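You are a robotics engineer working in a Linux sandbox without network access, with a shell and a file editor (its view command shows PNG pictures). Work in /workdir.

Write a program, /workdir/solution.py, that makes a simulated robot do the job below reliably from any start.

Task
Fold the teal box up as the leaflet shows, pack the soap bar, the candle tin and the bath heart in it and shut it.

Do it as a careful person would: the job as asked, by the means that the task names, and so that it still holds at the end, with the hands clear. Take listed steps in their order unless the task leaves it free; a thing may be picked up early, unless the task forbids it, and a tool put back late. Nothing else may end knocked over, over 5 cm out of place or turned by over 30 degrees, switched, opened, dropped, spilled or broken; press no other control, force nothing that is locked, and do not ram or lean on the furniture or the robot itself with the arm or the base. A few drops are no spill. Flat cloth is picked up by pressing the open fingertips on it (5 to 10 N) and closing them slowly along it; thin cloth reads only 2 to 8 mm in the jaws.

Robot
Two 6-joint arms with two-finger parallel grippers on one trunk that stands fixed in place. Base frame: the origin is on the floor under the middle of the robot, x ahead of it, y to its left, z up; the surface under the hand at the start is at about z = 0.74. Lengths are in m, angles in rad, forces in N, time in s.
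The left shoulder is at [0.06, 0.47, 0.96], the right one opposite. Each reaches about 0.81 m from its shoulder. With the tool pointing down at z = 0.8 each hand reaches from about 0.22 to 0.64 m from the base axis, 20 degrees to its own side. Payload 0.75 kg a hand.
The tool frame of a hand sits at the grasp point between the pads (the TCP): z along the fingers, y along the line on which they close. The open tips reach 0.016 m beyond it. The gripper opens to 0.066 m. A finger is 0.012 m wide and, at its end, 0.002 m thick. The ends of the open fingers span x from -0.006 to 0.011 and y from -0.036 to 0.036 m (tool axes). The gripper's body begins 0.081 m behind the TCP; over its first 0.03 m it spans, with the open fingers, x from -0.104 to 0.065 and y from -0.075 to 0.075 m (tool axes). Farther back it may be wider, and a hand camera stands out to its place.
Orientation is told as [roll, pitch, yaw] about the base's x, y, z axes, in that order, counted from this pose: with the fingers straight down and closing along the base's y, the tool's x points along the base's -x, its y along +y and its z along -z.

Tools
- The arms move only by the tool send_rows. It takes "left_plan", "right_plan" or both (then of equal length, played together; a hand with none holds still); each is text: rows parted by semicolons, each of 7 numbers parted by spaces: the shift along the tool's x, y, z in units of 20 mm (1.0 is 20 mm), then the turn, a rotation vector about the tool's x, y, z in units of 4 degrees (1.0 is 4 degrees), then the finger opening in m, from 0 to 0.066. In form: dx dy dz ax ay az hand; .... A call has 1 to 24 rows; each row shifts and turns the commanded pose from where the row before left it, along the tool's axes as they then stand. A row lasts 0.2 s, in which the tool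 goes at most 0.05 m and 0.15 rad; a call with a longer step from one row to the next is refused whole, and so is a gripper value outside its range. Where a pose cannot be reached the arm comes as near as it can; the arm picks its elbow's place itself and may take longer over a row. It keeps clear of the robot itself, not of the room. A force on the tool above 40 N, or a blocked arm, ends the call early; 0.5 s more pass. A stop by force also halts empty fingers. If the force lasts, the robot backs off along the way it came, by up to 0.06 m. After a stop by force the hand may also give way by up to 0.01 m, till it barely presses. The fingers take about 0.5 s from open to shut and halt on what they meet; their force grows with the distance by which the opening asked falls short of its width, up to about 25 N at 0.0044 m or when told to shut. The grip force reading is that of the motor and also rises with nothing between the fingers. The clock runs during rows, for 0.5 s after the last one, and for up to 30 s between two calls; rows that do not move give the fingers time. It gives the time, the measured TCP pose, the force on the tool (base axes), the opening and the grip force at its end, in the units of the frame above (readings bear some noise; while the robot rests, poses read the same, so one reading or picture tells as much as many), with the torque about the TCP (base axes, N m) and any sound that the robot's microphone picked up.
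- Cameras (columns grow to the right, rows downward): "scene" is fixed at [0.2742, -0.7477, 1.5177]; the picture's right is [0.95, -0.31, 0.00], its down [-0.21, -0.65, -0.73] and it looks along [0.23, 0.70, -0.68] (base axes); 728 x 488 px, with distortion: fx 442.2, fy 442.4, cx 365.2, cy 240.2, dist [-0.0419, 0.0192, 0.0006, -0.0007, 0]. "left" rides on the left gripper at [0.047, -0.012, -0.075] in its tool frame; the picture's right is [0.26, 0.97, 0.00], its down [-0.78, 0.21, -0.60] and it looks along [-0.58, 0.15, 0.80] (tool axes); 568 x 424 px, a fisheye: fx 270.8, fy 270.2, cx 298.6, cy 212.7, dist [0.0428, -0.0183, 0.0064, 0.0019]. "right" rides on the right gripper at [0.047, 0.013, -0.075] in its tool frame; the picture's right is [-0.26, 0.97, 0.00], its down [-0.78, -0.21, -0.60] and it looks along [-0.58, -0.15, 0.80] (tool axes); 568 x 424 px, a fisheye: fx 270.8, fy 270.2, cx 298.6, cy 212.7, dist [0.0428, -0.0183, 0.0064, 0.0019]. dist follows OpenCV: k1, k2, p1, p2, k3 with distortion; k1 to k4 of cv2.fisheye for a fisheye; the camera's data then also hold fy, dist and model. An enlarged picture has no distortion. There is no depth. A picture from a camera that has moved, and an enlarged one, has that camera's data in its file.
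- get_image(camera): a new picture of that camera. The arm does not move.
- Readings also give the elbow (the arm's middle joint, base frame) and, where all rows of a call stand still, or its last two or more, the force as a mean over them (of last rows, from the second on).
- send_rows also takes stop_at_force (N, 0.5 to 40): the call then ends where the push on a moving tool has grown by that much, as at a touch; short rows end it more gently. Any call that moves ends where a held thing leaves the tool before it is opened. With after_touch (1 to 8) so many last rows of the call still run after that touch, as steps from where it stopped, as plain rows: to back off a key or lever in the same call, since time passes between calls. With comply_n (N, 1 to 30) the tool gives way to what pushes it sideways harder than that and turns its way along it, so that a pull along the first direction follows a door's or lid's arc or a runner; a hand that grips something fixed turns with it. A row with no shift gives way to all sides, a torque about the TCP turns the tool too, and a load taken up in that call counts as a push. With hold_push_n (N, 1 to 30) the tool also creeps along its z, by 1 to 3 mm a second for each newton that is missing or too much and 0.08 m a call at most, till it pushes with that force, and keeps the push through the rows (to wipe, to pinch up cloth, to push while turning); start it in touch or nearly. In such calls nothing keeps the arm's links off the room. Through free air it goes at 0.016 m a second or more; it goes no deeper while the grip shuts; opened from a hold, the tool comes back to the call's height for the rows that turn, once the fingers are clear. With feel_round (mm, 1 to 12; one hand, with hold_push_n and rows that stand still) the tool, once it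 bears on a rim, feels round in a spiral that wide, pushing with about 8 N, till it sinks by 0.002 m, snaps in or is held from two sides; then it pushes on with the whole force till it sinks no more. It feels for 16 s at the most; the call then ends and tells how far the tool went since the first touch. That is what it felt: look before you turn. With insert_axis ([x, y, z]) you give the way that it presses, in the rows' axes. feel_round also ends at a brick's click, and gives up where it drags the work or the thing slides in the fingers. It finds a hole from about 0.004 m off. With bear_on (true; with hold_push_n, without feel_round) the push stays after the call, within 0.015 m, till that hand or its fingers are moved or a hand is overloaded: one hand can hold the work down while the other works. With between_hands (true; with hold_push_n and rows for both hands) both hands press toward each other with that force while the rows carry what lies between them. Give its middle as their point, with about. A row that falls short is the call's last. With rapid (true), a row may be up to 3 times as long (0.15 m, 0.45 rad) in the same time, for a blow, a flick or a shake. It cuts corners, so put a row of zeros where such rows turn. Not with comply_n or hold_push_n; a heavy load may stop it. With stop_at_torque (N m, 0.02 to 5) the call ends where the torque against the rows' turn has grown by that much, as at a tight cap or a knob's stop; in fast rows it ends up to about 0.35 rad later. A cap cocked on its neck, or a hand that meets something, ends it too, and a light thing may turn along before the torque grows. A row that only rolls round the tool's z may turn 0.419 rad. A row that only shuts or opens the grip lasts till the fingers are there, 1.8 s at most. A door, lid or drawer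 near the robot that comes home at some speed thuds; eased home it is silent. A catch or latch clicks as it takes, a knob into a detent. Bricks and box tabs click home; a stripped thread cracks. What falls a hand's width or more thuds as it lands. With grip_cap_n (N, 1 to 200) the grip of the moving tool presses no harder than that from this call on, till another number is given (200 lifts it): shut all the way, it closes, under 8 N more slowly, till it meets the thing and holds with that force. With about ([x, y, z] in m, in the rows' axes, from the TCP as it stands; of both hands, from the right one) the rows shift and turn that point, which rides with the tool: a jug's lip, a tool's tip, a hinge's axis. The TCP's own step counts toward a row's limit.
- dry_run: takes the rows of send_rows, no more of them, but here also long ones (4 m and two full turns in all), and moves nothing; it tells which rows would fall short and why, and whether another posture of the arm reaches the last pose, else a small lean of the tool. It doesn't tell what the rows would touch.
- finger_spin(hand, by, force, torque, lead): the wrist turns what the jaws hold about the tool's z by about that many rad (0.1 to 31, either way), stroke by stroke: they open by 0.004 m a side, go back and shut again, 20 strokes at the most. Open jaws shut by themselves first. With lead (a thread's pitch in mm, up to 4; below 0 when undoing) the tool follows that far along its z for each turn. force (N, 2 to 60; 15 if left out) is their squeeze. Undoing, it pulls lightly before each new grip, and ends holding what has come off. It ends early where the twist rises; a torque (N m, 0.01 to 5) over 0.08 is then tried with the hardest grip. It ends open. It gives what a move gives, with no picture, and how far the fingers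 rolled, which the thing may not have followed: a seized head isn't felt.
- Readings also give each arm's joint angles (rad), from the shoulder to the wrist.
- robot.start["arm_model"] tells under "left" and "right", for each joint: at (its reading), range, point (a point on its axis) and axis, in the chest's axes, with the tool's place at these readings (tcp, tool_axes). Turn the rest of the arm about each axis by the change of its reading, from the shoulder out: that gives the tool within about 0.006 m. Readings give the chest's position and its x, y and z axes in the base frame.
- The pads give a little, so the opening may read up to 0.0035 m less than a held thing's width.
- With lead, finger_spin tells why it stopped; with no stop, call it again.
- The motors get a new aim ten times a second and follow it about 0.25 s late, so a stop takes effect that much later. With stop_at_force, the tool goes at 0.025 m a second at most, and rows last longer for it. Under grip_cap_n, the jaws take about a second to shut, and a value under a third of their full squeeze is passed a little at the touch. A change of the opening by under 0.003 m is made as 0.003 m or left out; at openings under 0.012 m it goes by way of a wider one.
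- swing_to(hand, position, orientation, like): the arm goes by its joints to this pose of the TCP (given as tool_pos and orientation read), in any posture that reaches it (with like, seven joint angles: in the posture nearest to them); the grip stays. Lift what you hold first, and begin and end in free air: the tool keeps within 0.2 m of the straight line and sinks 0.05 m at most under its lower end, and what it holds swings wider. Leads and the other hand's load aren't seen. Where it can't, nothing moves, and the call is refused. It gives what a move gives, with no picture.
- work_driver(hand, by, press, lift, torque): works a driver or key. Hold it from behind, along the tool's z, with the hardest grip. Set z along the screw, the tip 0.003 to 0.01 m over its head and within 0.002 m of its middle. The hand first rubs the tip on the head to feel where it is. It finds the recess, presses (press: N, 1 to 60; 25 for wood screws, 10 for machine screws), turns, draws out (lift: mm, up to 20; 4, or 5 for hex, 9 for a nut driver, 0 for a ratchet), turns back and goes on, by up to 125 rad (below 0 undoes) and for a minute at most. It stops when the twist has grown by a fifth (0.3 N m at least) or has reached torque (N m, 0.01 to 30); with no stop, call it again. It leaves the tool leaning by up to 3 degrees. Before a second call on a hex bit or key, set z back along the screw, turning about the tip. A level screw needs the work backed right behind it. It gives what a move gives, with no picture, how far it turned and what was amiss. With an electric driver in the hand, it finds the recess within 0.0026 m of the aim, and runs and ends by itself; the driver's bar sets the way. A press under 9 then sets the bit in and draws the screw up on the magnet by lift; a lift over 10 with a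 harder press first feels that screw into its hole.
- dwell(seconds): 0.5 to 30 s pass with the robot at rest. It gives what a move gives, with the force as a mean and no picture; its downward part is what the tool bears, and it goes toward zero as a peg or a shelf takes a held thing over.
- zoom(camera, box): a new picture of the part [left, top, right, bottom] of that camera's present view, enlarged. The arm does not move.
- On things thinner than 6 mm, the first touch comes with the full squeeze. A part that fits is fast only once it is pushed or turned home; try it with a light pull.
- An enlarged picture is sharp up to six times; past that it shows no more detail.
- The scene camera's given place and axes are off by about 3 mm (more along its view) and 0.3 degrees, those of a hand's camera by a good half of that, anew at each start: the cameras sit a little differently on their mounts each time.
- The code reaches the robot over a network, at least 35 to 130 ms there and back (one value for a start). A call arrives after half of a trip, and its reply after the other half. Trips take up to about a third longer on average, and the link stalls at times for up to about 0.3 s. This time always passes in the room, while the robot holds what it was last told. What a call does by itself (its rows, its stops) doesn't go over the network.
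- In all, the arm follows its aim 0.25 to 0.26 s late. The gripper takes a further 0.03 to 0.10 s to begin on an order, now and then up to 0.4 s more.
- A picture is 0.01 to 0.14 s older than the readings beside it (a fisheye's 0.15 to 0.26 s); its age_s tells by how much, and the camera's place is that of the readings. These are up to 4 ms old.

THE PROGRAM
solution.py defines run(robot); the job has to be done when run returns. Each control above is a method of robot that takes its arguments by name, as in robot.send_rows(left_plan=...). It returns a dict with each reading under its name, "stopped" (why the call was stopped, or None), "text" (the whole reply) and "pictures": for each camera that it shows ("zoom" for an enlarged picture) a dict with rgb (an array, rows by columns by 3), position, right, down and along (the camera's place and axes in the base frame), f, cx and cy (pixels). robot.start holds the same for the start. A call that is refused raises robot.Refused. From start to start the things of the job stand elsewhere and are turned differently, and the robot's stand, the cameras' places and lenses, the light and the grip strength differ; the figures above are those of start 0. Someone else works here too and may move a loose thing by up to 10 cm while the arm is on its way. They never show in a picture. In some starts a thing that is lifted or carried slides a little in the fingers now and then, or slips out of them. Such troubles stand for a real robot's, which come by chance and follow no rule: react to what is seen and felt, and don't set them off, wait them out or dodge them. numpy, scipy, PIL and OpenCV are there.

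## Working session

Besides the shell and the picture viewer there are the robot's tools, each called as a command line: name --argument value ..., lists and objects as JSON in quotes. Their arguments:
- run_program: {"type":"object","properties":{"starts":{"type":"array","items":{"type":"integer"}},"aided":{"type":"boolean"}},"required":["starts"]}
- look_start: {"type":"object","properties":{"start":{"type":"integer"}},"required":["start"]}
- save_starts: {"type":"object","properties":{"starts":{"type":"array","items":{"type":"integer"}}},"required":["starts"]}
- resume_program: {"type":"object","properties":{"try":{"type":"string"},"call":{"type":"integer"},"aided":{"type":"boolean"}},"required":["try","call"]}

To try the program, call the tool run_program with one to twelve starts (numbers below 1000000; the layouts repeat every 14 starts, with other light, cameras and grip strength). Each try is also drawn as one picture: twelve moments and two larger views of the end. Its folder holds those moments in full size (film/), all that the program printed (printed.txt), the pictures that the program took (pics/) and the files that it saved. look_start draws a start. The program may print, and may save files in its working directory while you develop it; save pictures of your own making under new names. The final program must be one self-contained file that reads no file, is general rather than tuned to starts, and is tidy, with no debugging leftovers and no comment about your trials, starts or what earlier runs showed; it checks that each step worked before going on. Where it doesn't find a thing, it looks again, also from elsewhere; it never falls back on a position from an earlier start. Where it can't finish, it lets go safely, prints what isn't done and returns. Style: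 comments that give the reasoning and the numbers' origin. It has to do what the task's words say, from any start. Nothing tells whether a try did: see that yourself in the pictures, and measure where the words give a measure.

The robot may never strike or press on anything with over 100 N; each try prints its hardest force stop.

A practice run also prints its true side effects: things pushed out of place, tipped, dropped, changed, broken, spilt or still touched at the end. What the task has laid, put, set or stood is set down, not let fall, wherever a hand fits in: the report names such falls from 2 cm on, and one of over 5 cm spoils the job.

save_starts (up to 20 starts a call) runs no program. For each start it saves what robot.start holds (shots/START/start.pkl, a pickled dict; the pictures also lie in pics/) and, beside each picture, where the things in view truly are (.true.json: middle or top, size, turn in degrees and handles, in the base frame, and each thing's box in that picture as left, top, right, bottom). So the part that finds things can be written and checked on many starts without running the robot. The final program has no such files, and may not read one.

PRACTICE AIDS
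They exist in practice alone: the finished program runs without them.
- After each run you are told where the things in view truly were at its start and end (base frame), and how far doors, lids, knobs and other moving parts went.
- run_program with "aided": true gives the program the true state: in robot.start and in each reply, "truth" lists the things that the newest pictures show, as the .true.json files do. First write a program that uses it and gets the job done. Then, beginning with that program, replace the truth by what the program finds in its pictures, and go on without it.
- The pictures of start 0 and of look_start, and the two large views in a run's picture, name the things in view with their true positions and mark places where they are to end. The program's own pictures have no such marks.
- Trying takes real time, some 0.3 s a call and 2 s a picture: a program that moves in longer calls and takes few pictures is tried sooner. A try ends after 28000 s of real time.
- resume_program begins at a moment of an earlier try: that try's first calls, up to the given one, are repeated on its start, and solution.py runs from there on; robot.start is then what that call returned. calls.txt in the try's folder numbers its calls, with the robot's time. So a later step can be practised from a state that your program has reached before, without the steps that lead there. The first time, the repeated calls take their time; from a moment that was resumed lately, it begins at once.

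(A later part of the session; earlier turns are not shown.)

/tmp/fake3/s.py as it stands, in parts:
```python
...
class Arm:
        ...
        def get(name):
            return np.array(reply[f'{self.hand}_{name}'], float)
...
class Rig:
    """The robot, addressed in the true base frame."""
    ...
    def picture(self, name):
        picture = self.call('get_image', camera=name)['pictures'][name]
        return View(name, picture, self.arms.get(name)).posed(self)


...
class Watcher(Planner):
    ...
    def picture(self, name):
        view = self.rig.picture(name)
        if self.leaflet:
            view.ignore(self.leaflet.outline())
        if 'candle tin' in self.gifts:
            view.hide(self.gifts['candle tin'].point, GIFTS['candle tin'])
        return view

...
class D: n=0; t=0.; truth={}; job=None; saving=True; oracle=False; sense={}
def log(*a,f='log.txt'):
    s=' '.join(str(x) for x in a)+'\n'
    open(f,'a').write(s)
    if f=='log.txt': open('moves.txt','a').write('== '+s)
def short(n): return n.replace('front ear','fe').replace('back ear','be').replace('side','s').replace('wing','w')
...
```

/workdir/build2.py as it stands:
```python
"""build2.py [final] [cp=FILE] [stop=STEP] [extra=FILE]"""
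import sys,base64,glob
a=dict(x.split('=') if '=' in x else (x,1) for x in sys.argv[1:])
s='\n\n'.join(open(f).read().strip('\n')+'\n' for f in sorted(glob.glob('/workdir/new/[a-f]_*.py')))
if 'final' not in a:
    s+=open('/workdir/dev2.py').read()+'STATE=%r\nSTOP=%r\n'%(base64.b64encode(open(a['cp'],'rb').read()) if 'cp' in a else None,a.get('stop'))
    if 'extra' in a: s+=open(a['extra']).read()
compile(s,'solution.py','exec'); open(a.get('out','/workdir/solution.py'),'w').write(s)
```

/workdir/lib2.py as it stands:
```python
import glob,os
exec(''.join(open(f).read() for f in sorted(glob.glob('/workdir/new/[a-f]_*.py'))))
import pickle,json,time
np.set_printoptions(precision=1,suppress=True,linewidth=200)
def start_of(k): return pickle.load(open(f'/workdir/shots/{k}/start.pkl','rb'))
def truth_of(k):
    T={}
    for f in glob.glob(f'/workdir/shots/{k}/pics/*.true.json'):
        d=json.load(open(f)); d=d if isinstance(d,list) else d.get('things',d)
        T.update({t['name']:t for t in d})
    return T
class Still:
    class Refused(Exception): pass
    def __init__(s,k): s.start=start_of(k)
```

run_program --starts '[98,99,100,101,102,103,104]'

```text
start 98: the program ran to its end; ended at 917 s after 472 calls; force stops 0; side effects: none; picture: runs/063_start98/film.png
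truly, at the start (base frame, m): teal box middle [0.484, 0.045, 0.741], turned 160.0 degrees; soap bar middle [0.57, 0.464, 0.752], turned -30.0 degrees; teal box inside top [0.484, 0.044, 0.743], turned 160.0 degrees; candle tin middle [0.568, -0.456, 0.753], turned -98.0 degrees; bath heart middle [0.492, 0.314, 0.751], turned 144.0 degrees; teal box right back ear middle [0.339, -0.026, 0.741], turned to 0.0 degrees (shut 90.0, open 0.0); teal box right lid wing middle [0.309, -0.139, 0.741], turned to 0.0 degrees (shut 90.0, open 0.0); teal box back wall middle [0.444, -0.065, 0.741], turned to -0.0 degrees (shut 90.0, open 0.0); teal box right front ear middle [0.419, 0.194, 0.741], turned to -0.0 degrees (shut 90.0, open 0.0); teal box lid middle [0.406, -0.17, 0.741], turned to 0.0 degrees (shut 90.0, open 0.0); teal box right side middle [0.379, 0.083, 0.741], turned to 0.0 degrees (shut 90.0, open 0.0); teal box front wall middle [0.524, 0.156, 0.741], turned to -0.0 degrees (shut 90.0, open 0.0); teal box wall top middle [0.534, 0.183, 0.741], turned to -0.0 degrees (shut 90.0, open 0.0); teal box lid flap middle [0.37, -0.271, 0.741], turned to 0.0 degrees (shut 90.0, open 0.0); teal box inner wall middle [0.544, 0.209, 0.741], turned to 0.0 degrees (shut 90.0, open 0.0); teal box left back ear middle [0.55, -0.103, 0.741], turned to 0.0 degrees (shut 90.0, open 0.0)
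truly, at the end (base frame, m): teal box wall top middle [0.375, 0.128, 0.792], turned to 94.0 degrees (shut 90.0, open 0.0); teal box front wall middle [0.375, 0.131, 0.767], turned to 89.5 degrees (shut 90.0, open 0.0); teal box lid flap middle [0.374, 0.119, 0.771], turned to 87.1 degrees (shut 90.0, open 0.0); teal box inner wall middle [0.375, 0.124, 0.767], turned to 85.2 degrees (shut 90.0, open 0.0); teal box lid middle [0.37, 0.032, 0.792], turned to 92.6 degrees (shut 90.0, open 0.0); teal box right lid wing middle [0.289, 0.039, 0.772], turned to 89.7 degrees (shut 90.0, open 0.0); teal box right side middle [0.284, 0.043, 0.767], turned to 90.4 degrees (shut 90.0, open 0.0); teal box left side middle [0.456, 0.035, 0.767], turned to 91.4 degrees (shut 90.0, open 0.0); teal box back wall middle [0.367, -0.053, 0.767], turned to 87.6 degrees (shut 90.0, open 0.0)
truly, parts that move: teal box right back ear turns from 90 (shut) to 0 (open) degrees: 0 at the start, -72.2 to 172 on the way, 90.4 at the end; teal box right lid wing turns from 90 (shut) to 0 (open) degrees: 0 at the start, 0 to 172 on the way, 89.7 at the end; teal box back wall turns from 90 (shut) to 0 (open) degrees: -0 at the start, -2 to 90.5 on the way, 87.6 at the end; teal box right front ear turns from 90 (shut) to 0 (open) degrees: -0 at the start, -72.3 to 172 on the way, 89.6 at the end; teal box lid turns from 90 (shut) to 0 (open) degrees: 0 at the start, -1.4 to 92.6 on the way, 92.6 at the end; teal box right side turns from 90 (shut) to 0 (open) degrees: 0 at the start, 0 to 159 on the way, 90.4 at the end; teal box front wall turns from 90 (shut) to 0 (open) degrees: -0 at the start, -0.1 to 90.8 on the way, 89.5 at the end; teal box wall top turns from 90 (shut) to 0 (open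) degrees: -0 at the start, -0 to 98.2 on the way, 94 at the end
The box is folded, packed and shut.

start 99: the program ran to its end; ended at 1108 s after 538 calls; force stops 5, the hardest at 49 N; side effects: none; picture: runs/063_start99/film.png
truly, at the start (base frame, m): teal box middle [0.387, 0.162, 0.741], turned -168.0 degrees; soap bar middle [0.552, 0.415, 0.752], turned 126.0 degrees; teal box inside top [0.387, 0.16, 0.743], turned -168.0 degrees; candle tin middle [0.442, -0.313, 0.753], turned 90.0 degrees; bath heart middle [0.461, 0.416, 0.751], turned -27.0 degrees; teal box right back ear middle [0.302, 0.024, 0.741], turned to 0.0 degrees (shut 90.0, open 0.0); teal box right side middle [0.277, 0.138, 0.741], turned to 0.0 degrees (shut 90.0, open 0.0); teal box right lid wing middle [0.337, -0.087, 0.741], turned to 0.0 degrees (shut 90.0, open 0.0); teal box back wall middle [0.412, 0.047, 0.741], turned to -0.0 degrees (shut 90.0, open 0.0); teal box lid middle [0.436, -0.062, 0.741], turned to 0.0 degrees (shut 90.0, open 0.0); teal box inner wall middle [0.35, 0.332, 0.741], turned to 0.0 degrees (shut 90.0, open 0.0); teal box right front ear middle [0.252, 0.253, 0.741], turned to -0.0 degrees (shut 90.0, open 0.0); teal box left back ear middle [0.521, 0.071, 0.741], turned to 0.0 degrees (shut 90.0, open 0.0); teal box wall top middle [0.356, 0.304, 0.741], turned to -0.0 degrees (shut 90.0, open 0.0); teal box lid flap middle [0.459, -0.167, 0.741], turned to 0.0 degrees (shut 90.0, open 0.0); teal box left front ear middle [0.471, 0.3, 0.741], turned to -0.0 degrees (shut 90.0, open 0.0)
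truly, at the end (base frame, m): teal box middle [0.388, 0.212, 0.741], turned -95.0 degrees; soap bar middle [0.413, 0.243, 0.755], turned 86.0 degrees; teal box inside top [0.39, 0.211, 0.743], turned -95.0 degrees; candle tin middle [0.412, 0.167, 0.756], turned -93.0 degrees; bath heart middle [0.351, 0.212, 0.754], turned 42.0 degrees; teal box wall top middle [0.3, 0.219, 0.793], turned to 88.1 degrees (shut 90.0, open 0.0); teal box inner wall middle [0.304, 0.219, 0.768], turned to 91.1 degrees (shut 90.0, open 0.0); teal box front wall middle [0.296, 0.219, 0.767], turned to 89.4 degrees (shut 90.0, open 0.0); teal box lid flap middle [0.602, 0.193, 0.937], turned to 63.3 degrees (shut 90.0, open 0.0); teal box right lid wing middle [0.544, 0.111, 0.859], turned to 76.5 degrees (shut 90.0, open 0.0); teal box right side middle [0.381, 0.125, 0.767], turned to 89.0 degrees (shut 90.0, open 0.0); teal box left lid wing middle [0.558, 0.28, 0.86], turned to 88.6 degrees (shut 90.0, open 0.0); teal box left side middle [0.395, 0.298, 0.767], turned to 89.7 degrees (shut 90.0, open 0.0); teal box lid middle [0.566, 0.196, 0.846], turned to 18.4 degrees (shut 90.0, open 0.0); teal box right back ear middle [0.469, 0.146, 0.767], turned to 92.7 degrees (shut 90.0, open 0.0); teal box left back ear middle [0.481, 0.262, 0.767], turned to 89.8 degrees (shut 90.0, open 0.0)
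truly, parts that move: teal box right back ear turns from 90 (shut) to 0 (open) degrees: 0 at the start, -56.4 to 172 on the way, 92.7 at the end; teal box right side turns from 90 (shut) to 0 (open) degrees: 0 at the start, 0 to 154.2 on the way, 89 at the end; teal box right lid wing turns from 90 (shut) to 0 (open) degrees: 0 at the start, 0 to 170.9 on the way, 76.5 at the end; teal box back wall turns from 90 (shut) to 0 (open) degrees: -0 at the start, -0.1 to 91 on the way, 38.5 at the end; teal box lid turns from 90 (shut) to 0 (open) degrees: 0 at the start, -1.3 to 41.3 on the way, 18.4 at the end; teal box inner wall turns from 90 (shut) to 0 (open) degrees: 0 at the start, 0 to 109.2 on the way, 91.1 at the end; teal box right front ear turns from 90 (shut) to 0 (open) degrees: -0 at the start, -56.4 to 172 on the way, 89.6 at the end; teal box left back ear turns from 90 (shut) to 0 (open) degrees: 0 at the start, -34.8 to 170.2 on the way, 89.8 at the end
Backing off: stopped in row 4 (left hand): the force on the tool passed its limit at 48 N (the readings are from after the stop); the commanded pose is now the measured one.
Backing off: stopped in row 4 (left hand): the force on the tool passed its limit at 48 N (the readings are from after the stop); the commanded pose is now the measured one.
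Backing off: stopped in row 4 (left hand): the force on the tool passed its limit at 48 N (the readings are from after the stop); the commanded pose is now the measured one.
Backing off: stopped in row 4 (left hand): the force on the tool passed its limit at 49 N (the readings are from after the stop); the commanded pose is now the measured one.
Backing off: stopped in row 3 (left hand): the force on the tool passed its limit at 49 N (the readings are from after the stop); the commanded pose is now the measured one.
Backing off: the left hand cannot reach its goal.
Backing off: the left hand cannot reach its goal.
Giving up: the box cannot be made out any more.
Not done: shut the lid

start 100: the program ran to its end; ended at 947 s after 495 calls; force stops 0; side effects: none; picture: runs/063_start100/film.png
truly, at the start (base frame, m): teal box middle [0.418, -0.001, 0.741], turned 170.0 degrees; soap bar middle [0.474, 0.287, 0.752], turned -82.0 degrees; teal box inside top [0.417, -0.003, 0.743], turned 170.0 degrees; candle tin middle [0.499, -0.472, 0.753], turned -91.0 degrees; bath heart middle [0.566, 0.275, 0.751], turned -69.0 degrees; teal box right front ear middle [0.328, 0.134, 0.741], turned to -0.0 degrees (shut 90.0, open 0.0); teal box front wall middle [0.438, 0.114, 0.741], turned to -0.0 degrees (shut 90.0, open 0.0); teal box right side middle [0.307, 0.019, 0.741], turned to 0.0 degrees (shut 90.0, open 0.0); teal box wall top middle [0.443, 0.143, 0.741], turned to -0.0 degrees (shut 90.0, open 0.0); teal box inner wall middle [0.448, 0.171, 0.741], turned to 0.0 degrees (shut 90.0, open 0.0); teal box right back ear middle [0.287, -0.096, 0.741], turned to 0.0 degrees (shut 90.0, open 0.0); teal box back wall middle [0.397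, -0.117, 0.741], turned to -0.0 degrees (shut 90.0, open 0.0); teal box left front ear middle [0.549, 0.095, 0.741], turned to -0.0 degrees (shut 90.0, open 0.0); teal box right lid wing middle [0.276, -0.212, 0.741], turned to 0.0 degrees (shut 90.0, open 0.0); teal box lid middle [0.377, -0.227, 0.741], turned to 0.0 degrees (shut 90.0, open 0.0); teal box left side middle [0.528, -0.021, 0.741], turned to 0.0 degrees (shut 90.0, open 0.0)
truly, at the end (base frame, m): teal box wall top middle [0.394, 0.121, 0.792], turned to 94.1 degrees (shut 90.0, open 0.0); teal box lid flap middle [0.393, 0.112, 0.773], turned to 87.6 degrees (shut 90.0, open 0.0); teal box front wall middle [0.394, 0.124, 0.767], turned to 89.5 degrees (shut 90.0, open 0.0); teal box inner wall middle [0.393, 0.117, 0.767], turned to 85.1 degrees (shut 90.0, open 0.0); teal box lid middle [0.386, 0.025, 0.793], turned to 92.0 degrees (shut 90.0, open 0.0); teal box right lid wing middle [0.304, 0.036, 0.773], turned to 89.6 degrees (shut 90.0, open 0.0); teal box right side middle [0.3, 0.04, 0.767], turned to 90.3 degrees (shut 90.0, open 0.0); teal box left side middle [0.472, 0.025, 0.767], turned to 91.5 degrees (shut 90.0, open 0.0); teal box back wall middle [0.378, -0.06, 0.767], turned to 87.5 degrees (shut 90.0, open 0.0)
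truly, parts that move: teal box right front ear turns from 90 (shut) to 0 (open) degrees: -0 at the start, -73.7 to 172 on the way, 89.6 at the end; teal box front wall turns from 90 (shut) to 0 (open) degrees: -0 at the start, -0.1 to 90.7 on the way, 89.5 at the end; teal box right side turns from 90 (shut) to 0 (open) degrees: 0 at the start, 0 to 159.4 on the way, 90.3 at the end; teal box wall top turns from 90 (shut) to 0 (open) degrees: -0 at the start, -0 to 98.2 on the way, 94.1 at the end; teal box inner wall turns from 90 (shut) to 0 (open) degrees: 0 at the start, -0.1 to 109.4 on the way, 85.1 at the end; teal box right back ear turns from 90 (shut) to 0 (open) degrees: 0 at the start, -73.7 to 172 on the way, 89.9 at the end; teal box back wall turns from 90 (shut) to 0 (open) degrees: -0 at the start, -0.8 to 90.5 on the way, 87.5 at the end; teal box left front ear turns from 90 (shut) to 0 (open) degrees: -0 at the start, -74 to 167.5 on the way, 89.6 at the end
The box is folded, packed and shut.

start 101: the program ran to its end; ended at 1013 s after 522 calls; force stops 2, the hardest at 42 N; side effects: none; picture: runs/063_start101/film.png
truly, at the start (base frame, m): teal box middle [0.386, -0.167, 0.741], turned 14.0 degrees; soap bar middle [0.598, 0.287, 0.752], turned -10.0 degrees; teal box inside top [0.385, -0.166, 0.743], turned 14.0 degrees; candle tin middle [0.446, -0.468, 0.753], turned 71.0 degrees; bath heart middle [0.282, 0.26, 0.751], turned 35.0 degrees; teal box right lid wing middle [0.427, 0.083, 0.741], turned to 0.0 degrees (shut 90.0, open 0.0); teal box lid middle [0.329, 0.055, 0.741], turned to 0.0 degrees (shut 90.0, open 0.0); teal box lid flap middle [0.302, 0.159, 0.741], turned to 0.0 degrees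 (shut 90.0, open 0.0); teal box right back ear middle [0.465, -0.026, 0.741], turned to 0.0 degrees (shut 90.0, open 0.0); teal box back wall middle [0.357, -0.054, 0.741], turned to -0.0 degrees (shut 90.0, open 0.0); teal box left lid wing middle [0.229, 0.033, 0.741], turned to 0.0 degrees (shut 90.0, open 0.0); teal box left side middle [0.277, -0.195, 0.741], turned to 0.0 degrees (shut 90.0, open 0.0); teal box left back ear middle [0.248, -0.082, 0.741], turned to 0.0 degrees (shut 90.0, open 0.0); teal box left front ear middle [0.306, -0.309, 0.741], turned to -0.0 degrees (shut 90.0, open 0.0); teal box front wall middle [0.415, -0.281, 0.741], turned to -0.0 degrees (shut 90.0, open 0.0); teal box right side middle [0.494, -0.139, 0.741], turned to 0.0 degrees (shut 90.0, open 0.0)
truly, at the end (base frame, m): teal box wall top middle [0.354, -0.141, 0.792], turned to 93.4 degrees (shut 90.0, open 0.0); teal box lid flap middle [0.354, -0.133, 0.774], turned to 87.8 degrees (shut 90.0, open 0.0); teal box front wall middle [0.354, -0.145, 0.767], turned to 89.5 degrees (shut 90.0, open 0.0); teal box inner wall middle [0.354, -0.138, 0.767], turned to 85.8 degrees (shut 90.0, open 0.0); teal box lid middle [0.357, -0.046, 0.794], turned to 91.8 degrees (shut 90.0, open 0.0); teal box left lid wing middle [0.275, -0.047, 0.774], turned to 90.1 degrees (shut 90.0, open 0.0); teal box right side middle [0.443, -0.055, 0.767], turned to 90.0 degrees (shut 90.0, open 0.0); teal box left side middle [0.27, -0.05, 0.767], turned to 89.8 degrees (shut 90.0, open 0.0); teal box back wall middle [0.359, 0.04, 0.767], turned to 87.5 degrees (shut 90.0, open 0.0); leaflet middle [0.724, -0.01, 0.873], turned -90.0 degrees
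truly, parts that move: teal box right lid wing turns from 90 (shut) to 0 (open) degrees: 0 at the start, 0 to 172 on the way, 90.7 at the end; teal box lid turns from 90 (shut) to 0 (open) degrees: 0 at the start, -1.5 to 91.8 on the way, 91.8 at the end; teal box lid flap turns from 90 (shut) to 0 (open) degrees: 0 at the start, 0 to 131.3 on the way, 87.8 at the end; teal box right back ear turns from 90 (shut) to 0 (open) degrees: 0 at the start, -75.8 to 172 on the way, 89.5 at the end; teal box back wall turns from 90 (shut) to 0 (open) degrees: -0 at the start, -1.1 to 90.5 on the way, 87.5 at the end; teal box left lid wing turns from 90 (shut) to 0 (open) degrees: 0 at the start, 0 to 172 on the way, 90.1 at the end; teal box left side turns from 90 (shut) to 0 (open) degrees: 0 at the start, 0 to 159.6 on the way, 89.8 at the end; teal box left back ear turns from 90 (shut) to 0 (open) degrees: 0 at the start, -74.2 to 172 on the way, 89.5 at the end
Backing off: the jaws missed the bath heart.
Backing off: stopped in row 5 (left hand): the force on the tool passed its limit at 42 N (the readings are from after the stop); the commanded pose is now the measured one.
Backing off: stopped in row 5 (left hand): the force on the tool passed its limit at 42 N (the readings are from after the stop); the commanded pose is now the measured one.
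The box is folded, packed and shut.

start 102: the program ran to its end; ended at 824 s after 406 calls; force stops 0; side effects: none; picture: runs/063_start102/film.png
truly, at the start (base frame, m): teal box middle [0.368, -0.004, 0.741], turned 178.0 degrees; soap bar middle [0.3, 0.245, 0.752], turned 112.0 degrees; teal box inside top [0.368, -0.006, 0.743], turned 178.0 degrees; candle tin middle [0.528, -0.404, 0.753], turned 135.0 degrees; bath heart middle [0.546, 0.358, 0.751], turned 119.0 degrees; teal box back wall middle [0.364, -0.121, 0.741], turned to -0.0 degrees (shut 90.0, open 0.0); teal box right back ear middle [0.252, -0.117, 0.741], turned to 0.0 degrees (shut 90.0, open 0.0); teal box lid middle [0.361, -0.233, 0.741], turned to 0.0 degrees (shut 90.0, open 0.0); teal box right lid wing middle [0.259, -0.233, 0.741], turned to 0.0 degrees (shut 90.0, open 0.0); teal box right front ear middle [0.26, 0.117, 0.741], turned to -0.0 degrees (shut 90.0, open 0.0); teal box left back ear middle [0.476, -0.124, 0.741], turned to 0.0 degrees (shut 90.0, open 0.0); teal box right side middle [0.256, 0.0, 0.741], turned to 0.0 degrees (shut 90.0, open 0.0); teal box left lid wing middle [0.462, -0.24, 0.741], turned to 0.0 degrees (shut 90.0, open 0.0); teal box front wall middle [0.372, 0.113, 0.741], turned to -0.0 degrees (shut 90.0, open 0.0); teal box wall top middle [0.373, 0.142, 0.741], turned to -0.0 degrees (shut 90.0, open 0.0); teal box inner wall middle [0.374, 0.171, 0.741], turned to 0.0 degrees (shut 90.0, open 0.0)
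truly, at the end (base frame, m): teal box wall top middle [0.367, 0.131, 0.792], turned to 94.0 degrees (shut 90.0, open 0.0); teal box front wall middle [0.367, 0.134, 0.767], turned to 89.5 degrees (shut 90.0, open 0.0); teal box lid flap middle [0.367, 0.123, 0.77], turned to 86.7 degrees (shut 90.0, open 0.0); teal box inner wall middle [0.367, 0.127, 0.767], turned to 85.2 degrees (shut 90.0, open 0.0); teal box lid middle [0.366, 0.035, 0.792], turned to 93.0 degrees (shut 90.0, open 0.0); teal box right lid wing middle [0.284, 0.039, 0.772], turned to 89.8 degrees (shut 90.0, open 0.0); teal box right side middle [0.28, 0.043, 0.767], turned to 90.4 degrees (shut 90.0, open 0.0); teal box left side middle [0.452, 0.042, 0.767], turned to 91.4 degrees (shut 90.0, open 0.0); teal box back wall middle [0.366, -0.05, 0.767], turned to 87.6 degrees (shut 90.0, open 0.0); leaflet middle [0.695, -0.024, 0.873], turned -83.0 degrees
truly, parts that move: teal box back wall turns from 90 (shut) to 0 (open) degrees: -0 at the start, -1.7 to 90.5 on the way, 87.6 at the end; teal box right back ear turns from 90 (shut) to 0 (open) degrees: 0 at the start, -70.7 to 172 on the way, 89.6 at the end; teal box lid turns from 90 (shut) to 0 (open) degrees: 0 at the start, -0.1 to 93 on the way, 93 at the end; teal box right lid wing turns from 90 (shut) to 0 (open) degrees: 0 at the start, 0 to 172 on the way, 89.8 at the end; teal box right front ear turns from 90 (shut) to 0 (open) degrees: -0 at the start, -70.8 to 172 on the way, 89.6 at the end; teal box left back ear turns from 90 (shut) to 0 (open) degrees: 0 at the start, -76.2 to 171.8 on the way, 89.6 at the end; teal box right side turns from 90 (shut) to 0 (open) degrees: 0 at the start, 0 to 158.5 on the way, 90.4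 at the end; teal box left lid wing turns from 90 (shut) to 0 (open) degrees: 0 at the start, 0 to 172 on the way, 89.6 at the end
The box is folded, packed and shut.

start 103: the program ran to its end; ended at 365 s after 257 calls; force stops 0; side effects: none; picture: runs/063_start103/film.png
truly, at the start (base frame, m): teal box middle [0.282, 0.0, 0.741], turned 153.0 degrees; soap bar middle [0.231, 0.29, 0.752], turned -63.0 degrees; teal box inside top [0.281, -0.002, 0.743], turned 153.0 degrees; candle tin middle [0.378, -0.512, 0.753], turned 132.0 degrees; bath heart middle [0.402, 0.317, 0.751], turned 137.0 degrees; teal box left back ear middle [0.327, -0.155, 0.741], turned to 0.0 degrees (shut 90.0, open 0.0); teal box inner wall middle [0.362, 0.155, 0.741], turned to -0.0 degrees (shut 90.0, open 0.0); teal box left side middle [0.381, -0.052, 0.741], turned to 0.0 degrees (shut 90.0, open 0.0); teal box wall top middle [0.349, 0.129, 0.741], turned to -0.0 degrees (shut 90.0, open 0.0); teal box back wall middle [0.227, -0.104, 0.741], turned to -0.0 degrees (shut 90.0, open 0.0); teal box front wall middle [0.336, 0.104, 0.741], turned to -0.0 degrees (shut 90.0, open 0.0); teal box left lid wing middle [0.265, -0.254, 0.741], turned to 0.0 degrees (shut 90.0, open 0.0); teal box left front ear middle [0.435, 0.052, 0.741], turned to -0.0 degrees (shut 90.0, open 0.0); teal box lid middle [0.176, -0.204, 0.741], turned to 0.0 degrees (shut 90.0, open 0.0); leaflet middle [0.62, 0.036, 0.873], turned -80.0 degrees; teal box right front ear middle [0.236, 0.156, 0.741], turned to -0.0 degrees (shut 90.0, open 0.0)
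truly, at the end (base frame, m): teal box middle [0.282, 0.0, 0.741], turned 153.0 degrees; soap bar middle [0.231, 0.29, 0.752], turned -63.0 degrees; teal box inside top [0.281, -0.002, 0.743], turned 153.0 degrees; candle tin middle [0.378, -0.512, 0.753], turned 132.0 degrees; bath heart middle [0.402, 0.317, 0.751], turned 137.0 degrees; teal box inner wall middle [0.362, 0.155, 0.741], turned to -0.0 degrees (shut 90.0, open 0.0); teal box wall top middle [0.349, 0.129, 0.741], turned to -0.0 degrees (shut 90.0, open 0.0); teal box left lid wing middle [0.265, -0.254, 0.741], turned to 0.0 degrees (shut 90.0, open 0.0); teal box front wall middle [0.336, 0.104, 0.741], turned to -0.0 degrees (shut 90.0, open 0.0); teal box left back ear middle [0.327, -0.155, 0.741], turned to 0.0 degrees (shut 90.0, open 0.0); teal box right front ear middle [0.236, 0.156, 0.741], turned to -0.0 degrees (shut 90.0, open 0.0); teal box left front ear middle [0.435, 0.052, 0.741], turned to -0.0 degrees (shut 90.0, open 0.0); teal box lid middle [0.176, -0.204, 0.741], turned to 0.0 degrees (shut 90.0, open 0.0); teal box back wall middle [0.227, -0.104, 0.741], turned to -0.0 degrees (shut 90.0, open 0.0); leaflet middle [0.62, 0.036, 0.873], turned -80.0 degrees; teal box left side middle [0.381, -0.052, 0.741], turned to 0.0 degrees (shut 90.0, open 0.0)
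truly, parts that move: teal box left back ear turns from 90 (shut) to 0 (open) degrees: 0 at the start, 0 to 0 on the way, 0 at the end; teal box inner wall turns from 90 (shut) to 0 (open) degrees: -0 at the start, -0 to -0 on the way, -0 at the end; teal box left side turns from 90 (shut) to 0 (open) degrees: 0 at the start, 0 to 0 on the way, 0 at the end; teal box wall top turns from 90 (shut) to 0 (open) degrees: -0 at the start, -0 to -0 on the way, -0 at the end; teal box back wall turns from 90 (shut) to 0 (open) degrees: -0 at the start, -0 to -0 on the way, -0 at the end; teal box front wall turns from 90 (shut) to 0 (open) degrees: -0 at the start, -0 to -0 on the way, -0 at the end; teal box left lid wing turns from 90 (shut) to 0 (open) degrees: 0 at the start, 0 to 0 on the way, 0 at the end; teal box left front ear turns from 90 (shut) to 0 (open) degrees: -0 at the start, -0 to -0 on the way, -0 at the end
Giving up: could not fold the sideL.
Not done: fold the sideL, fold the sideR, fold the back earL, fold the back earR, fold the front earL, fold the front earR, roll the front wall, fold the wingR, fold the wingL, fold the flap, raise the back wall, pack the soap bar, pack the candle tin, pack the bath heart, shut the lid

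start 104: the program ran to its end; ended at 1004 s after 504 calls; force stops 0; side effects: none; picture: runs/063_start104/film.png
truly, at the start (base frame, m): teal box middle [0.327, 0.05, 0.741], turned 176.0 degrees; soap bar middle [0.234, 0.406, 0.752], turned -56.0 degrees; teal box inside top [0.327, 0.049, 0.743], turned 176.0 degrees; candle tin middle [0.408, -0.341, 0.753], turned 153.0 degrees; bath heart middle [0.516, 0.257, 0.751], turned -151.0 degrees; teal box back wall middle [0.318, -0.067, 0.741], turned to -0.0 degrees (shut 90.0, open 0.0); teal box left back ear middle [0.43, -0.074, 0.741], turned to 0.0 degrees (shut 90.0, open 0.0); teal box left side middle [0.439, 0.043, 0.741], turned to 0.0 degrees (shut 90.0, open 0.0); teal box lid middle [0.311, -0.178, 0.741], turned to 0.0 degrees (shut 90.0, open 0.0); teal box right back ear middle [0.207, -0.058, 0.741], turned to 0.0 degrees (shut 90.0, open 0.0); teal box left lid wing middle [0.412, -0.189, 0.741], turned to 0.0 degrees (shut 90.0, open 0.0); teal box right side middle [0.215, 0.058, 0.741], turned to 0.0 degrees (shut 90.0, open 0.0); teal box right lid wing middle [0.209, -0.174, 0.741], turned to 0.0 degrees (shut 90.0, open 0.0); teal box front wall middle [0.335, 0.167, 0.741], turned to -0.0 degrees (shut 90.0, open 0.0); teal box left front ear middle [0.447, 0.16, 0.741], turned to -0.0 degrees (shut 90.0, open 0.0); teal box inner wall middle [0.339, 0.225, 0.741], turned to 0.0 degrees (shut 90.0, open 0.0)
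truly, at the end (base frame, m): teal box wall top middle [0.378, 0.119, 0.792], turned to 94.0 degrees (shut 90.0, open 0.0); teal box front wall middle [0.379, 0.122, 0.767], turned to 89.5 degrees (shut 90.0, open 0.0); teal box lid flap middle [0.378, 0.111, 0.77], turned to 86.8 degrees (shut 90.0, open 0.0); teal box inner wall middle [0.378, 0.115, 0.767], turned to 85.2 degrees (shut 90.0, open 0.0); teal box lid middle [0.373, 0.024, 0.792], turned to 93.0 degrees (shut 90.0, open 0.0); teal box right lid wing middle [0.291, 0.031, 0.772], turned to 89.4 degrees (shut 90.0, open 0.0); teal box right side middle [0.287, 0.035, 0.767], turned to 90.3 degrees (shut 90.0, open 0.0); teal box left side middle [0.46, 0.026, 0.767], turned to 90.4 degrees (shut 90.0, open 0.0); teal box back wall middle [0.369, -0.062, 0.767], turned to 87.6 degrees (shut 90.0, open 0.0)
truly, parts that move: teal box back wall turns from 90 (shut) to 0 (open) degrees: -0 at the start, -1.6 to 90.5 on the way, 87.6 at the end; teal box left back ear turns from 90 (shut) to 0 (open) degrees: 0 at the start, -75.9 to 172 on the way, 90.1 at the end; teal box left side turns from 90 (shut) to 0 (open) degrees: 0 at the start, 0 to 160.2 on the way, 90.4 at the end; teal box lid turns from 90 (shut) to 0 (open) degrees: 0 at the start, -1.4 to 93 on the way, 93 at the end; teal box right back ear turns from 90 (shut) to 0 (open) degrees: 0 at the start, -68.1 to 172 on the way, 90.2 at the end; teal box left lid wing turns from 90 (shut) to 0 (open) degrees: 0 at the start, 0 to 172 on the way, 89.8 at the end; teal box right side turns from 90 (shut) to 0 (open) degrees: 0 at the start, 0 to 157.8 on the way, 90.3 at the end; teal box right lid wing turns from 90 (shut) to 0 (open) degrees: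 0 at the start, 0 to 172 on the way, 89.4 at the end
Backing off: the candle tin is not where it was.
Backing off: the candle tin is not where it was.
Backing off: the candle tin is not where it was.
The box is folded, packed and shut.
```

```bash
cd /workdir && ./S 063_start103 | cut -c1-300 | head -12; ./S 063_start99 | cut -c1-420 | tail -22
```

```text
--- 063_start103
#0 ¦ leaflet 523,28,8 ¦ (280,3,153.1) candle(378,-507) bath(395,318)
#27 sideL find_gifts ¦ (280,3,153.1) 
#46 sideL find_gifts ¦ (280,3,153.1) 
#65 sideL find_gifts ¦ (280,3,153.0) 
#84 sideL find_gifts ¦ (280,3,153.0) 
#103 sideL find_gifts ¦ (280,2,153.0) 
#122 sideL find_gifts ¦ (280,3,153.0) 
#141 sideL find_gifts ¦ (280,3,153.1) 
#160 sideL find_gifts ¦ (280,2,153.0) 
#179 sideL find_gifts ¦ (279,2,153.0) 
#198 sideL find_gifts ¦ (280,2,153.0) 
#179 back earR ¦ (381,17,-180.1) beR 97
#194 front earL ¦ (372,11,-179.5) feL 88
#209 front earR ¦ (381,11,-179.4) feR 92
#224 roll front wall front ¦ (390,4,-176.0) top 7 inner 1
#237 roll front wall front ¦ plan roll_front:1675 l other_arm=0.04 ¦ (388,3,-177.6) front 91 top 93 inner 96
#264 wingR ¦ (392,5,-177.6) wR 12
#278 wingR ¦ (388,12,-177.1) wR 91
#291 wingL ¦ (385,13,-178.7) wL 14
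#303 wingL ¦ (389,21,-180.9) wL 89
#316 flap ¦ (392,24,-180.6) flap 15
#329 flap ¦ (387,34,-181.1) flap 63
#340 raise back wall back ¦ (387,34,-180.5) back 11 lid 0
#354 raise back wall back ¦ (383,38,-180.0) back 37 lid 7
#366 pack soap bar ¦ (383,37,-179.9) candle(565,-361) bath(453,470) soap(417,9)
#387 pack candle tin ¦ (383,37,-179.9) bath(453,470) soap(418,9) candle(342,10)
#407 pack bath heart ¦ (383,37,-179.8) soap(417,9) candle(342,10) bath(388,74)
#426 shut lid ¦ #438 stopped in row 4 (left hand): the force on the tool passed its limit at 48 N  ¦ (405,33,-180.3) back 38 lid 28 flap 58 wR 80 soap(439,5) candle(364,6) bath(411,70)
#443 shut lid ¦ #455 stopped in row 4 (left hand): the force on the tool passed its limit at 48 N  ¦ (425,31,-181.0) back 42 lid 23 flap 62 soap(459,2) candle(383,5) bath(431,68)
#460 shut lid ¦ #472 stopped in row 4 (left hand): the force on the tool passed its limit at 48 N  ¦ (444,31,-182.5) back 39 lid 27 flap 61 soap(477,1) candle(401,6) bath(450,68)
#477 shut lid shift_tray [ 385.   15. -180.] ¦ (385,13,-179.3) soap(420,-14) candle(344,-14) bath(390,51)
#487 shut lid ¦ #498 stopped in row 4 (left hand): the force on the tool passed its limit at 49 N  ¦ (402,14,-179.0) back 35 lid 31 flap 55 soap(437,-14) candle(361,-14) bath(407,51)
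#503 shut lid ¦ #514 stopped in row 3 (left hand): the force on the tool passed its limit at 49 N  ¦ #515 the left hand cannot reach its goal. ¦ #516 the left hand cannot reach its goal. ¦ #521 track wrong 0.141 ¦ #525 track wrong 0.121 ¦ #530 track wrong 0.171 ¦ #535 track wrong 0.198 ¦ #536 Giving up: the box cannot be made out any more. ¦ #538 Not done: shut the lid ¦ end #538 1108 s {('fold the sideL', 'preparing
```

View /workdir/runs/063_start99/film.png

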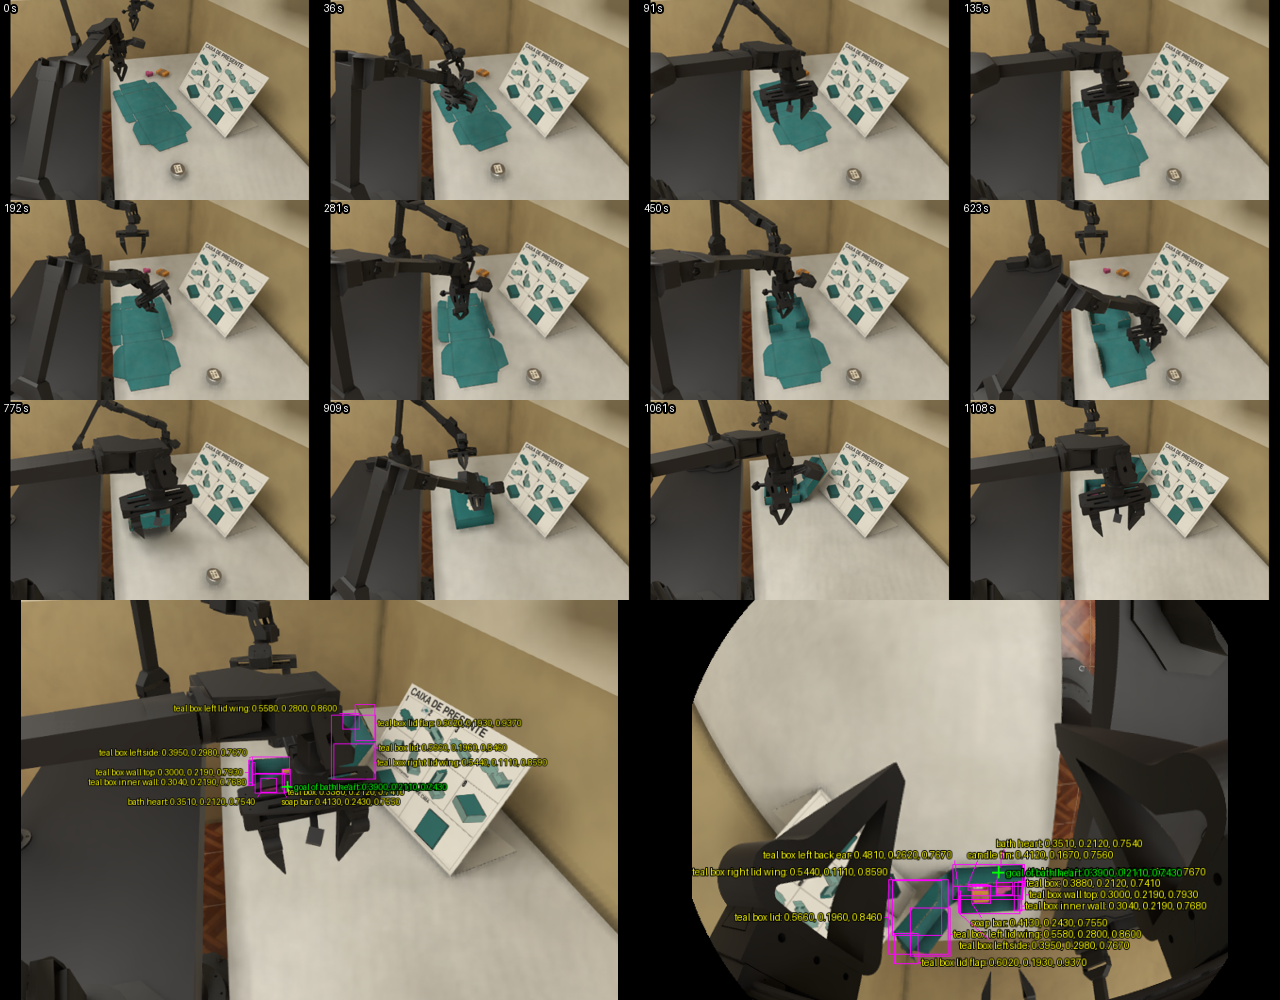

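```bash
cd /workdir && ./M 063_start99 426 443 230; ./M 063_start99 509 520 230;  echo; ./M 063_start100 470 495 230 | head -22
```

```text
== look #426 851s (383,37,-179.8) w0.000 soap(417,9) candle(342,10) bath(388,74)
 cpu 1.3
== #426 shut the lid 
#427 travel:1242 | r [6 311 122] e[-5 6 -1] F[0 0 1] w 0.0 q21 | l [-3 -79 116] e[3 1 1] F[1 1 1] w 0.0 q21
 #428 wrongness 0.000 approach:1396
#429 push_lid:1787 | r [2 314 123] e[-2 3 -1] F[3 0 -1] w 0.0 q21 | l [-3 -77 63] e[3 0 2] F[-2 1 1] w 0.0 q21
#430 push_lid:1788 | l [0 -78 55] e[0 1 -1] F[-4 4 23] w 0.0 q21
#432 push_lid:1789 | r [-6 20 131] e[6 9 40] F[-14 -19 26] w 0.0 q21
#433 shut:1822 | l [1 -146 95] e[-1 -1 -1] F[2 -1 -2] w 0.0 q22
 route shut:1826 lack -3.1 legs 3
#434 travel:1242 | l [0 -146 169] e[0 -1 0] F[0 0 -2] w 0.0 q21
#436 travel:1242 | l [-1 -76 162] e[2 12 -2] F[-9 15 3] w 59.8 q0
#437 travel:1242 | l [-2 -75 162] e[2 11 1] F[-5 12 9] w 58.5 q0
 #438 stop: stopped in row 4 (left hand): the force on the tool passed its limit at 48 N (the readings are from after the stop); the commanded
#438 shut:1827 | l [-8 -74 160] e[0 0 0] F[-1 3 1] w 61.5 q0
== PRINT #438 Backing off: stopped in row 4 (left hand): the force on the tool passed its limit at 48 N (the readings are from after the stop); the commanded pose is now the measured one.
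#439 back_off:2133 | l [-9 -72 160] e[1 -2 0] F[0 5 4] w 64.9 q0 | r [-26 28 130] e[2 -2 0] F[0 -2 2] w 0.0 q21
#440 back_off:2137 | l [-1 -52 242] e[-7 -12 2] F[-2 4 -1] w 66.0 q0 | r [-24 77 187] e[3 -5 0] F[2 2 -1] w 0.0 q21
#441 travel:1242 | l [27 -164 245] e[-5 -11 1] F[2 -3 0] w 66.0 q0 | r [25 425 296] e[-1 -6 3] F[2 -1 1] w 66.0 q0
== look #443 888s (405,33,-180.3) w0.000 back 38 lid 28 flap 58 wR 80 soap(439,5) candle(364,6) bath(411,70)
 cpu 4.8
== #443 shut the lid 
#509 push_lid:1789 | r [-4 16 132] e[4 13 42] F[-12 -17 31] w 0.0 q21
#510 shut:1822 | l [0 -146 93] e[0 -1 -2] F[1 -1 -3] w 0.0 q21
 plan shut:1823 l box=0.24
 route shut:1826 lack -16.4 legs 3
#511 travel:1242 | l [0 -147 227] e[0 0 -1] F[0 -1 -2] w 0.0 q21
#512 travel:1242 | l [-2 -61 226] e[2 -3 2] F[-2 3 -1] w 61.9 q0
#513 travel:1242 | l [-1 -63 188] e[1 0 25] F[-1 -1 17] w 60.9 q0
 #514 stop: stopped in row 3 (left hand): the force on the tool passed its limit at 49 N (the readings are from after the stop); the commanded
#514 shut:1827 | l [-2 -63 188] e[0 0 0] F[-3 4 4] w 61.5 q0
== PRINT #514 Backing off: stopped in row 3 (left hand): the force on the tool passed its limit at 49 N (the readings are from after the stop); the commanded pose is now the measured one.
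#515 back_off:2133 | l [-4 -64 188] e[2 1 0] F[-2 2 12] w 65.3 q0 | r [-10 18 130] e[2 -2 -1] F[-1 -1 0] w 0.0 q21
#515 back_off:2137 | l [-4 -64 188] e[2 1 0] F[-2 2 12] w 65.3 q0 | r [-10 18 130] e[2 -2 -1] F[-1 -1 0] w 0.0 q21
== PRINT #515 Backing off: the left hand cannot reach its goal.
#516 back_off:2133 | l [-4 -65 187] e[0 0 -1] F[-1 0 20] w 64.9 q0 | r [-10 17 132] e[1 0 1] F[-2 -2 0] w 0.0 q22
#516 back_off:2137 | l [-4 -65 187] e[0 0 -1] F[-1 0 20] w 64.9 q0 | r [-10 17 132] e[1 0 1] F[-2 -2 0] w 0.0 q22
== PRINT #516 Backing off: the left hand cannot reach its goal.
#517 back_off:2133 | l [-5 -65 185] e[0 0 -2] F[-5 1 28] w 64.9 q0 | r [-13 18 131] e[2 -1 -1] F[-2 -2 0] w 0.0 q21
#518 back_off:2137 | l [21 -62 225] e[7 6 -42] F[-3 4 -3] w 66.0 q0 | r [16 66 184] e[5 -2 -5] F[2 2 -2] w 0.0 q21
#519 travel:1242 | l [40 -210 209] e[0 10 -35] F[4 -2 -1] w 66.0 q0 | r [46 400 292] e[2 -5 -1] F[0 2 -1] w 66.0 q0

 #470 wrongness 0.000 approach:1396
#471 push_lid:1787 | r [2 318 120] e[-2 1 0] F[1 0 -2] w 0.0 q20 | l [-1 -76 63] e[1 -1 1] F[-2 1 1] w 0.0 q21
#472 push_lid:1788 | l [0 -78 52] e[0 1 -3] F[-4 2 20] w 0.0 q22
#474 push_lid:1789 | r [-3 26 93] e[4 3 2] F[-2 -2 2] w 0.0 q19
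#475 shut:1822 | l [1 -147 95] e[-1 0 0] F[3 -1 -2] w 0.0 q22
 route shut:1826 lack -2.7 legs 3
#476 travel:1242 | l [2 -145 167] e[-2 -1 -2] F[-1 0 -2] w 0.0 q21
#478 travel:1242 | l [-2 -64 165] e[2 1 1] F[-4 4 0] w 61.6 q0
#479 travel:1242 | l [0 -64 155] e[0 1 -5] F[4 -5 0] w 61.6 q0
#480 shut:1827 | l [-1 -64 127] e[1 1 2] F[1 -1 0] w 61.6 q0
#481 shut:1831 | r [-3 106 43] e[3 2 3] F[-2 -1 1] w 0.0 q19
#482 shut:1833 | r [-3 89 43] e[3 4 3] F[-2 -2 1] w 0.0 q19
#483 shut:1835 | l [0 -73 97] e[0 2 0] F[2 -2 0] w 53.6 q0
#484 shut:1835 | l [1 -50 88] e[-1 -1 3] F[-4 6 2] w 51.3 q1
#485 shut:1835 | l [1 -49 82] e[-1 -3 4] F[-4 6 2] w 51.3 q2
#486 shut:1835 | l [1 -52 73] e[-1 -2 5] F[-4 7 3] w 51.3 q2
#487 press_home:1854 | l [0 -61 59] e[0 0 0] F[-1 2 1] w 52.1 q0
#488 press_home:1854 | l [3 -62 51] e[-3 1 -4] F[0 -2 17] w 52.1 q0
#490 let_up:1426 | l [3 -62 129] e[-1 0 -2] F[0 0 -1] w 52.1 q0
#491 shut:1837 | r [-4 121 39] e[4 2 -1] F[2 2 -2] w 0.0 q19
#492 park:1249 | r [-3 121 95] e[3 2 0] F[4 1 -2] w 0.0 q19
#493 travel:1242 | l [47 -178 243] e[-2 -1 0] F[4 -2 0] w 64.2 q0 | r [-11 415 295] e[0 -3 1] F[0 1 -2] w 66.1 q0
```

```bash
cd /workdir && ./S 063_start101 | cut -c1-420 | grep -n "missed\|force"; ./S 063_start104 | cut -c1-420 | grep "tin\|candle"; cat view2.py | head -40
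```

```text
3:#26 sideR  bath heart ¦ #33 the jaws missed the bath heart. ¦ (385,-169,14.3) soap(597,283) candle(446,-470) bath(364,258)
19:#262 wingL ¦ #269 stopped in row 5 (left hand): the force on the tool passed its limit at 42 N  ¦ (377,-12,1.5) wL 3
20:#275 wingL ¦ #282 stopped in row 5 (left hand): the force on the tool passed its limit at 42 N  ¦ (378,-13,1.7) wL 5
#0 ¦ leaflet 569,-79,-8 ¦ (324,51,176.3) bath(515,253) soap(230,405) candle(407,-337)
#27 sideL  candle tin ¦ (324,50,176.3) bath(515,251) soap(230,405) candle(612,-375)
#46 sideL  bath heart ¦ (324,51,176.3) soap(230,405) candle(611,-375) bath(548,249)
#378 pack soap bar ¦ plan carry:1928 l stand=-0.66 ¦ drag soap bar [229.9 405.4] [299.9 405.4] ¦ (372,27,176.7) candle(611,-376) bath(549,249) soap(300,405)
#387 pack soap bar ¦ (372,28,176.8) candle(611,-376) bath(548,250) soap(405,-3)
#406 pack candle tin ¦ #409 the candle tin is not where it was. ¦ (372,28,176.7) 
#415 pack candle tin ¦ #418 the candle tin is not where it was. ¦ (372,27,176.7) 
#424 pack candle tin ¦ #427 the candle tin is not where it was. ¦ (372,27,176.6) 
#433 pack candle tin ¦ (372,27,176.7) bath(548,249) soap(405,-3) candle(333,2)
#458 pack bath heart ¦ (373,28,176.6) soap(406,-3) candle(333,2) bath(376,65)
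#477 shut lid ¦ (371,31,177.3) back 88 lid 92 flap 88 ¦ #504 The box is folded, packed and shut. ¦ end #504 1004 s {('fold the sideL', 'preparing'): 3, 'fold the sideL': 3, 'fold the wingL': 3, 'pack the candle tin': 4} ¦ 
"""view2.py cols width files... : sheet of saved views with the believed box drawn in (o = overlay of errors)"""
from lib2 import *
import sys,types
_m=types.ModuleType('solmod'); sys.modules['solmod']=_m
for c in (Pose,Box,Chain,Row,Arm,Rig,Find,Leaflet,Job,View,Sighting,Place): setattr(_m,c.__name__,c)
def load(f):
    d=pickle.load(open(f,'rb')); d['pic']['rgb']=cv2.imdecode(d['pic']['rgb'],1); v=View(d['name'],d['pic']); v.lens=d['lens']
    if d['lens'] is not None: v.known*=1-cv2.dilate(v.fingers(d.get('width',OPEN)),disc(3))
    v.camera=Pose(*d['camera']); v.d=d; v.box=Box(*d['box'])
    if d['leaflet']: v.ignore(d['leaflet'].outline())
    return v
def overlay(v,box,plain=False):
    im=(255*(v.d['pic']['rgb'][...,::-1]/255.)**0.75).astype(np.uint8).copy()
    if plain: return im
    s=silhouette(v,box); im[s^cv2.erode(s.astype(np.uint8),disc(1)).astype(bool)]=(0,255,255)
    im[(thick(s!=(v.teal>0.5),2)*v.known)>0]=(255,0,255); return im
if __name__=='__main__':
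    c=int(sys.argv[1]); w=int(sys.argv[2]); plain='plain' in sys.argv; run=sorted(glob.glob('runs/*%s*'%([a[4:] for a in sys.argv if a.startswith('run=')]+[''])[0]))[-1]
    fs=sum([sorted(glob.glob('%s/v%04d_*.pkl'%(run,int(g)))) for g in sys.argv[3:] if g.isdigit()],[]); h=int(w*424/568)
    W=np.zeros((h*((len(fs)+c-1)//c),w*c,3),np.uint8)
    for i,f in enumerate(fs):
        v=load(f); im=cv2.resize(overlay(v,v.box,plain),(w,h),interpolation=cv2.INTER_AREA)
        cv2.putText(im,f.split('/')[-1][:-4],(3,16),0,0.55,(0,0,255),2); W[i//c*h:i//c*h+h,i%c*w:i%c*w+w]=im
    cv2.imwrite('pics/s.png',W)
```

```bash
cd /workdir && python3 view2.py 3 520 run=063_start103 24 25 27 29 30 32 33 35 36 plain; ls runs/063_start103/v00[0-4]* | xargs -n1 basename | tr '\n' ' '; python3 build2.py cp=runs/063_start99/cp0426.pkl extra=x1.py 2>/dev/null; cat > x1.py <<'EOF'
def patch(job):
    for n in ('wingL','wingR','sideL','sideR','back earL','back earR','back','lid','flap'): job.expected.setdefault(n,job.box[n])
    job.rig.picture('left'); job.rig.picture('right'); log(D.now)
    old=Rig.send
    def send(self,arms,todo,cap,carrying):
        if len(todo)>5 and D.slow: r=old(self,arms,todo[:4],cap,carrying)+todo[4:]
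        else: r=old(self,arms,todo,cap,carrying)
        if D.slow:
            self.picture('left'); log(D.n,{short(k):v for k,v in D.now.items() if k in('wingL','wingR','sideL','sideR','back earL','back earR','back','lid','flap')},self.arms['right'].force)
        return r
    Rig.send=send; D.slow=False
    om=Rig.move
    def move(self,paths,*a,**k):
        D.slow=isinstance(paths.get('right'),list) and len(paths['right'])==13
        om(self,paths,*a,**k)
        if D.slow: raise SystemExit
    Rig.move=move
EOF
python3 build2.py cp=runs/063_start99/cp0426.pkl extra=x1.py
```

```text
v0003_s.pkl v0004_l.pkl v0005_r.pkl v0007_l.pkl v0008_r.pkl v0010_l.pkl v0011_r.pkl v0013_l.pkl v0014_r.pkl v0016_l.pkl v0017_r.pkl v0020_l.pkl v0021_r.pkl v0023_l.pkl v0024_r.pkl v0026_l.pkl v0027_r.pkl v0028_s.pkl v0030_l.pkl v0031_r.pkl v0033_l.pkl v0034_r.pkl v0036_l.pkl v0037_r.pkl v0039_l.pkl v0040_r.pkl v0042_l.pkl v0043_r.pkl v0045_l.pkl v0046_r.pkl v0047_s.pkl v0049_l.pkl 
```

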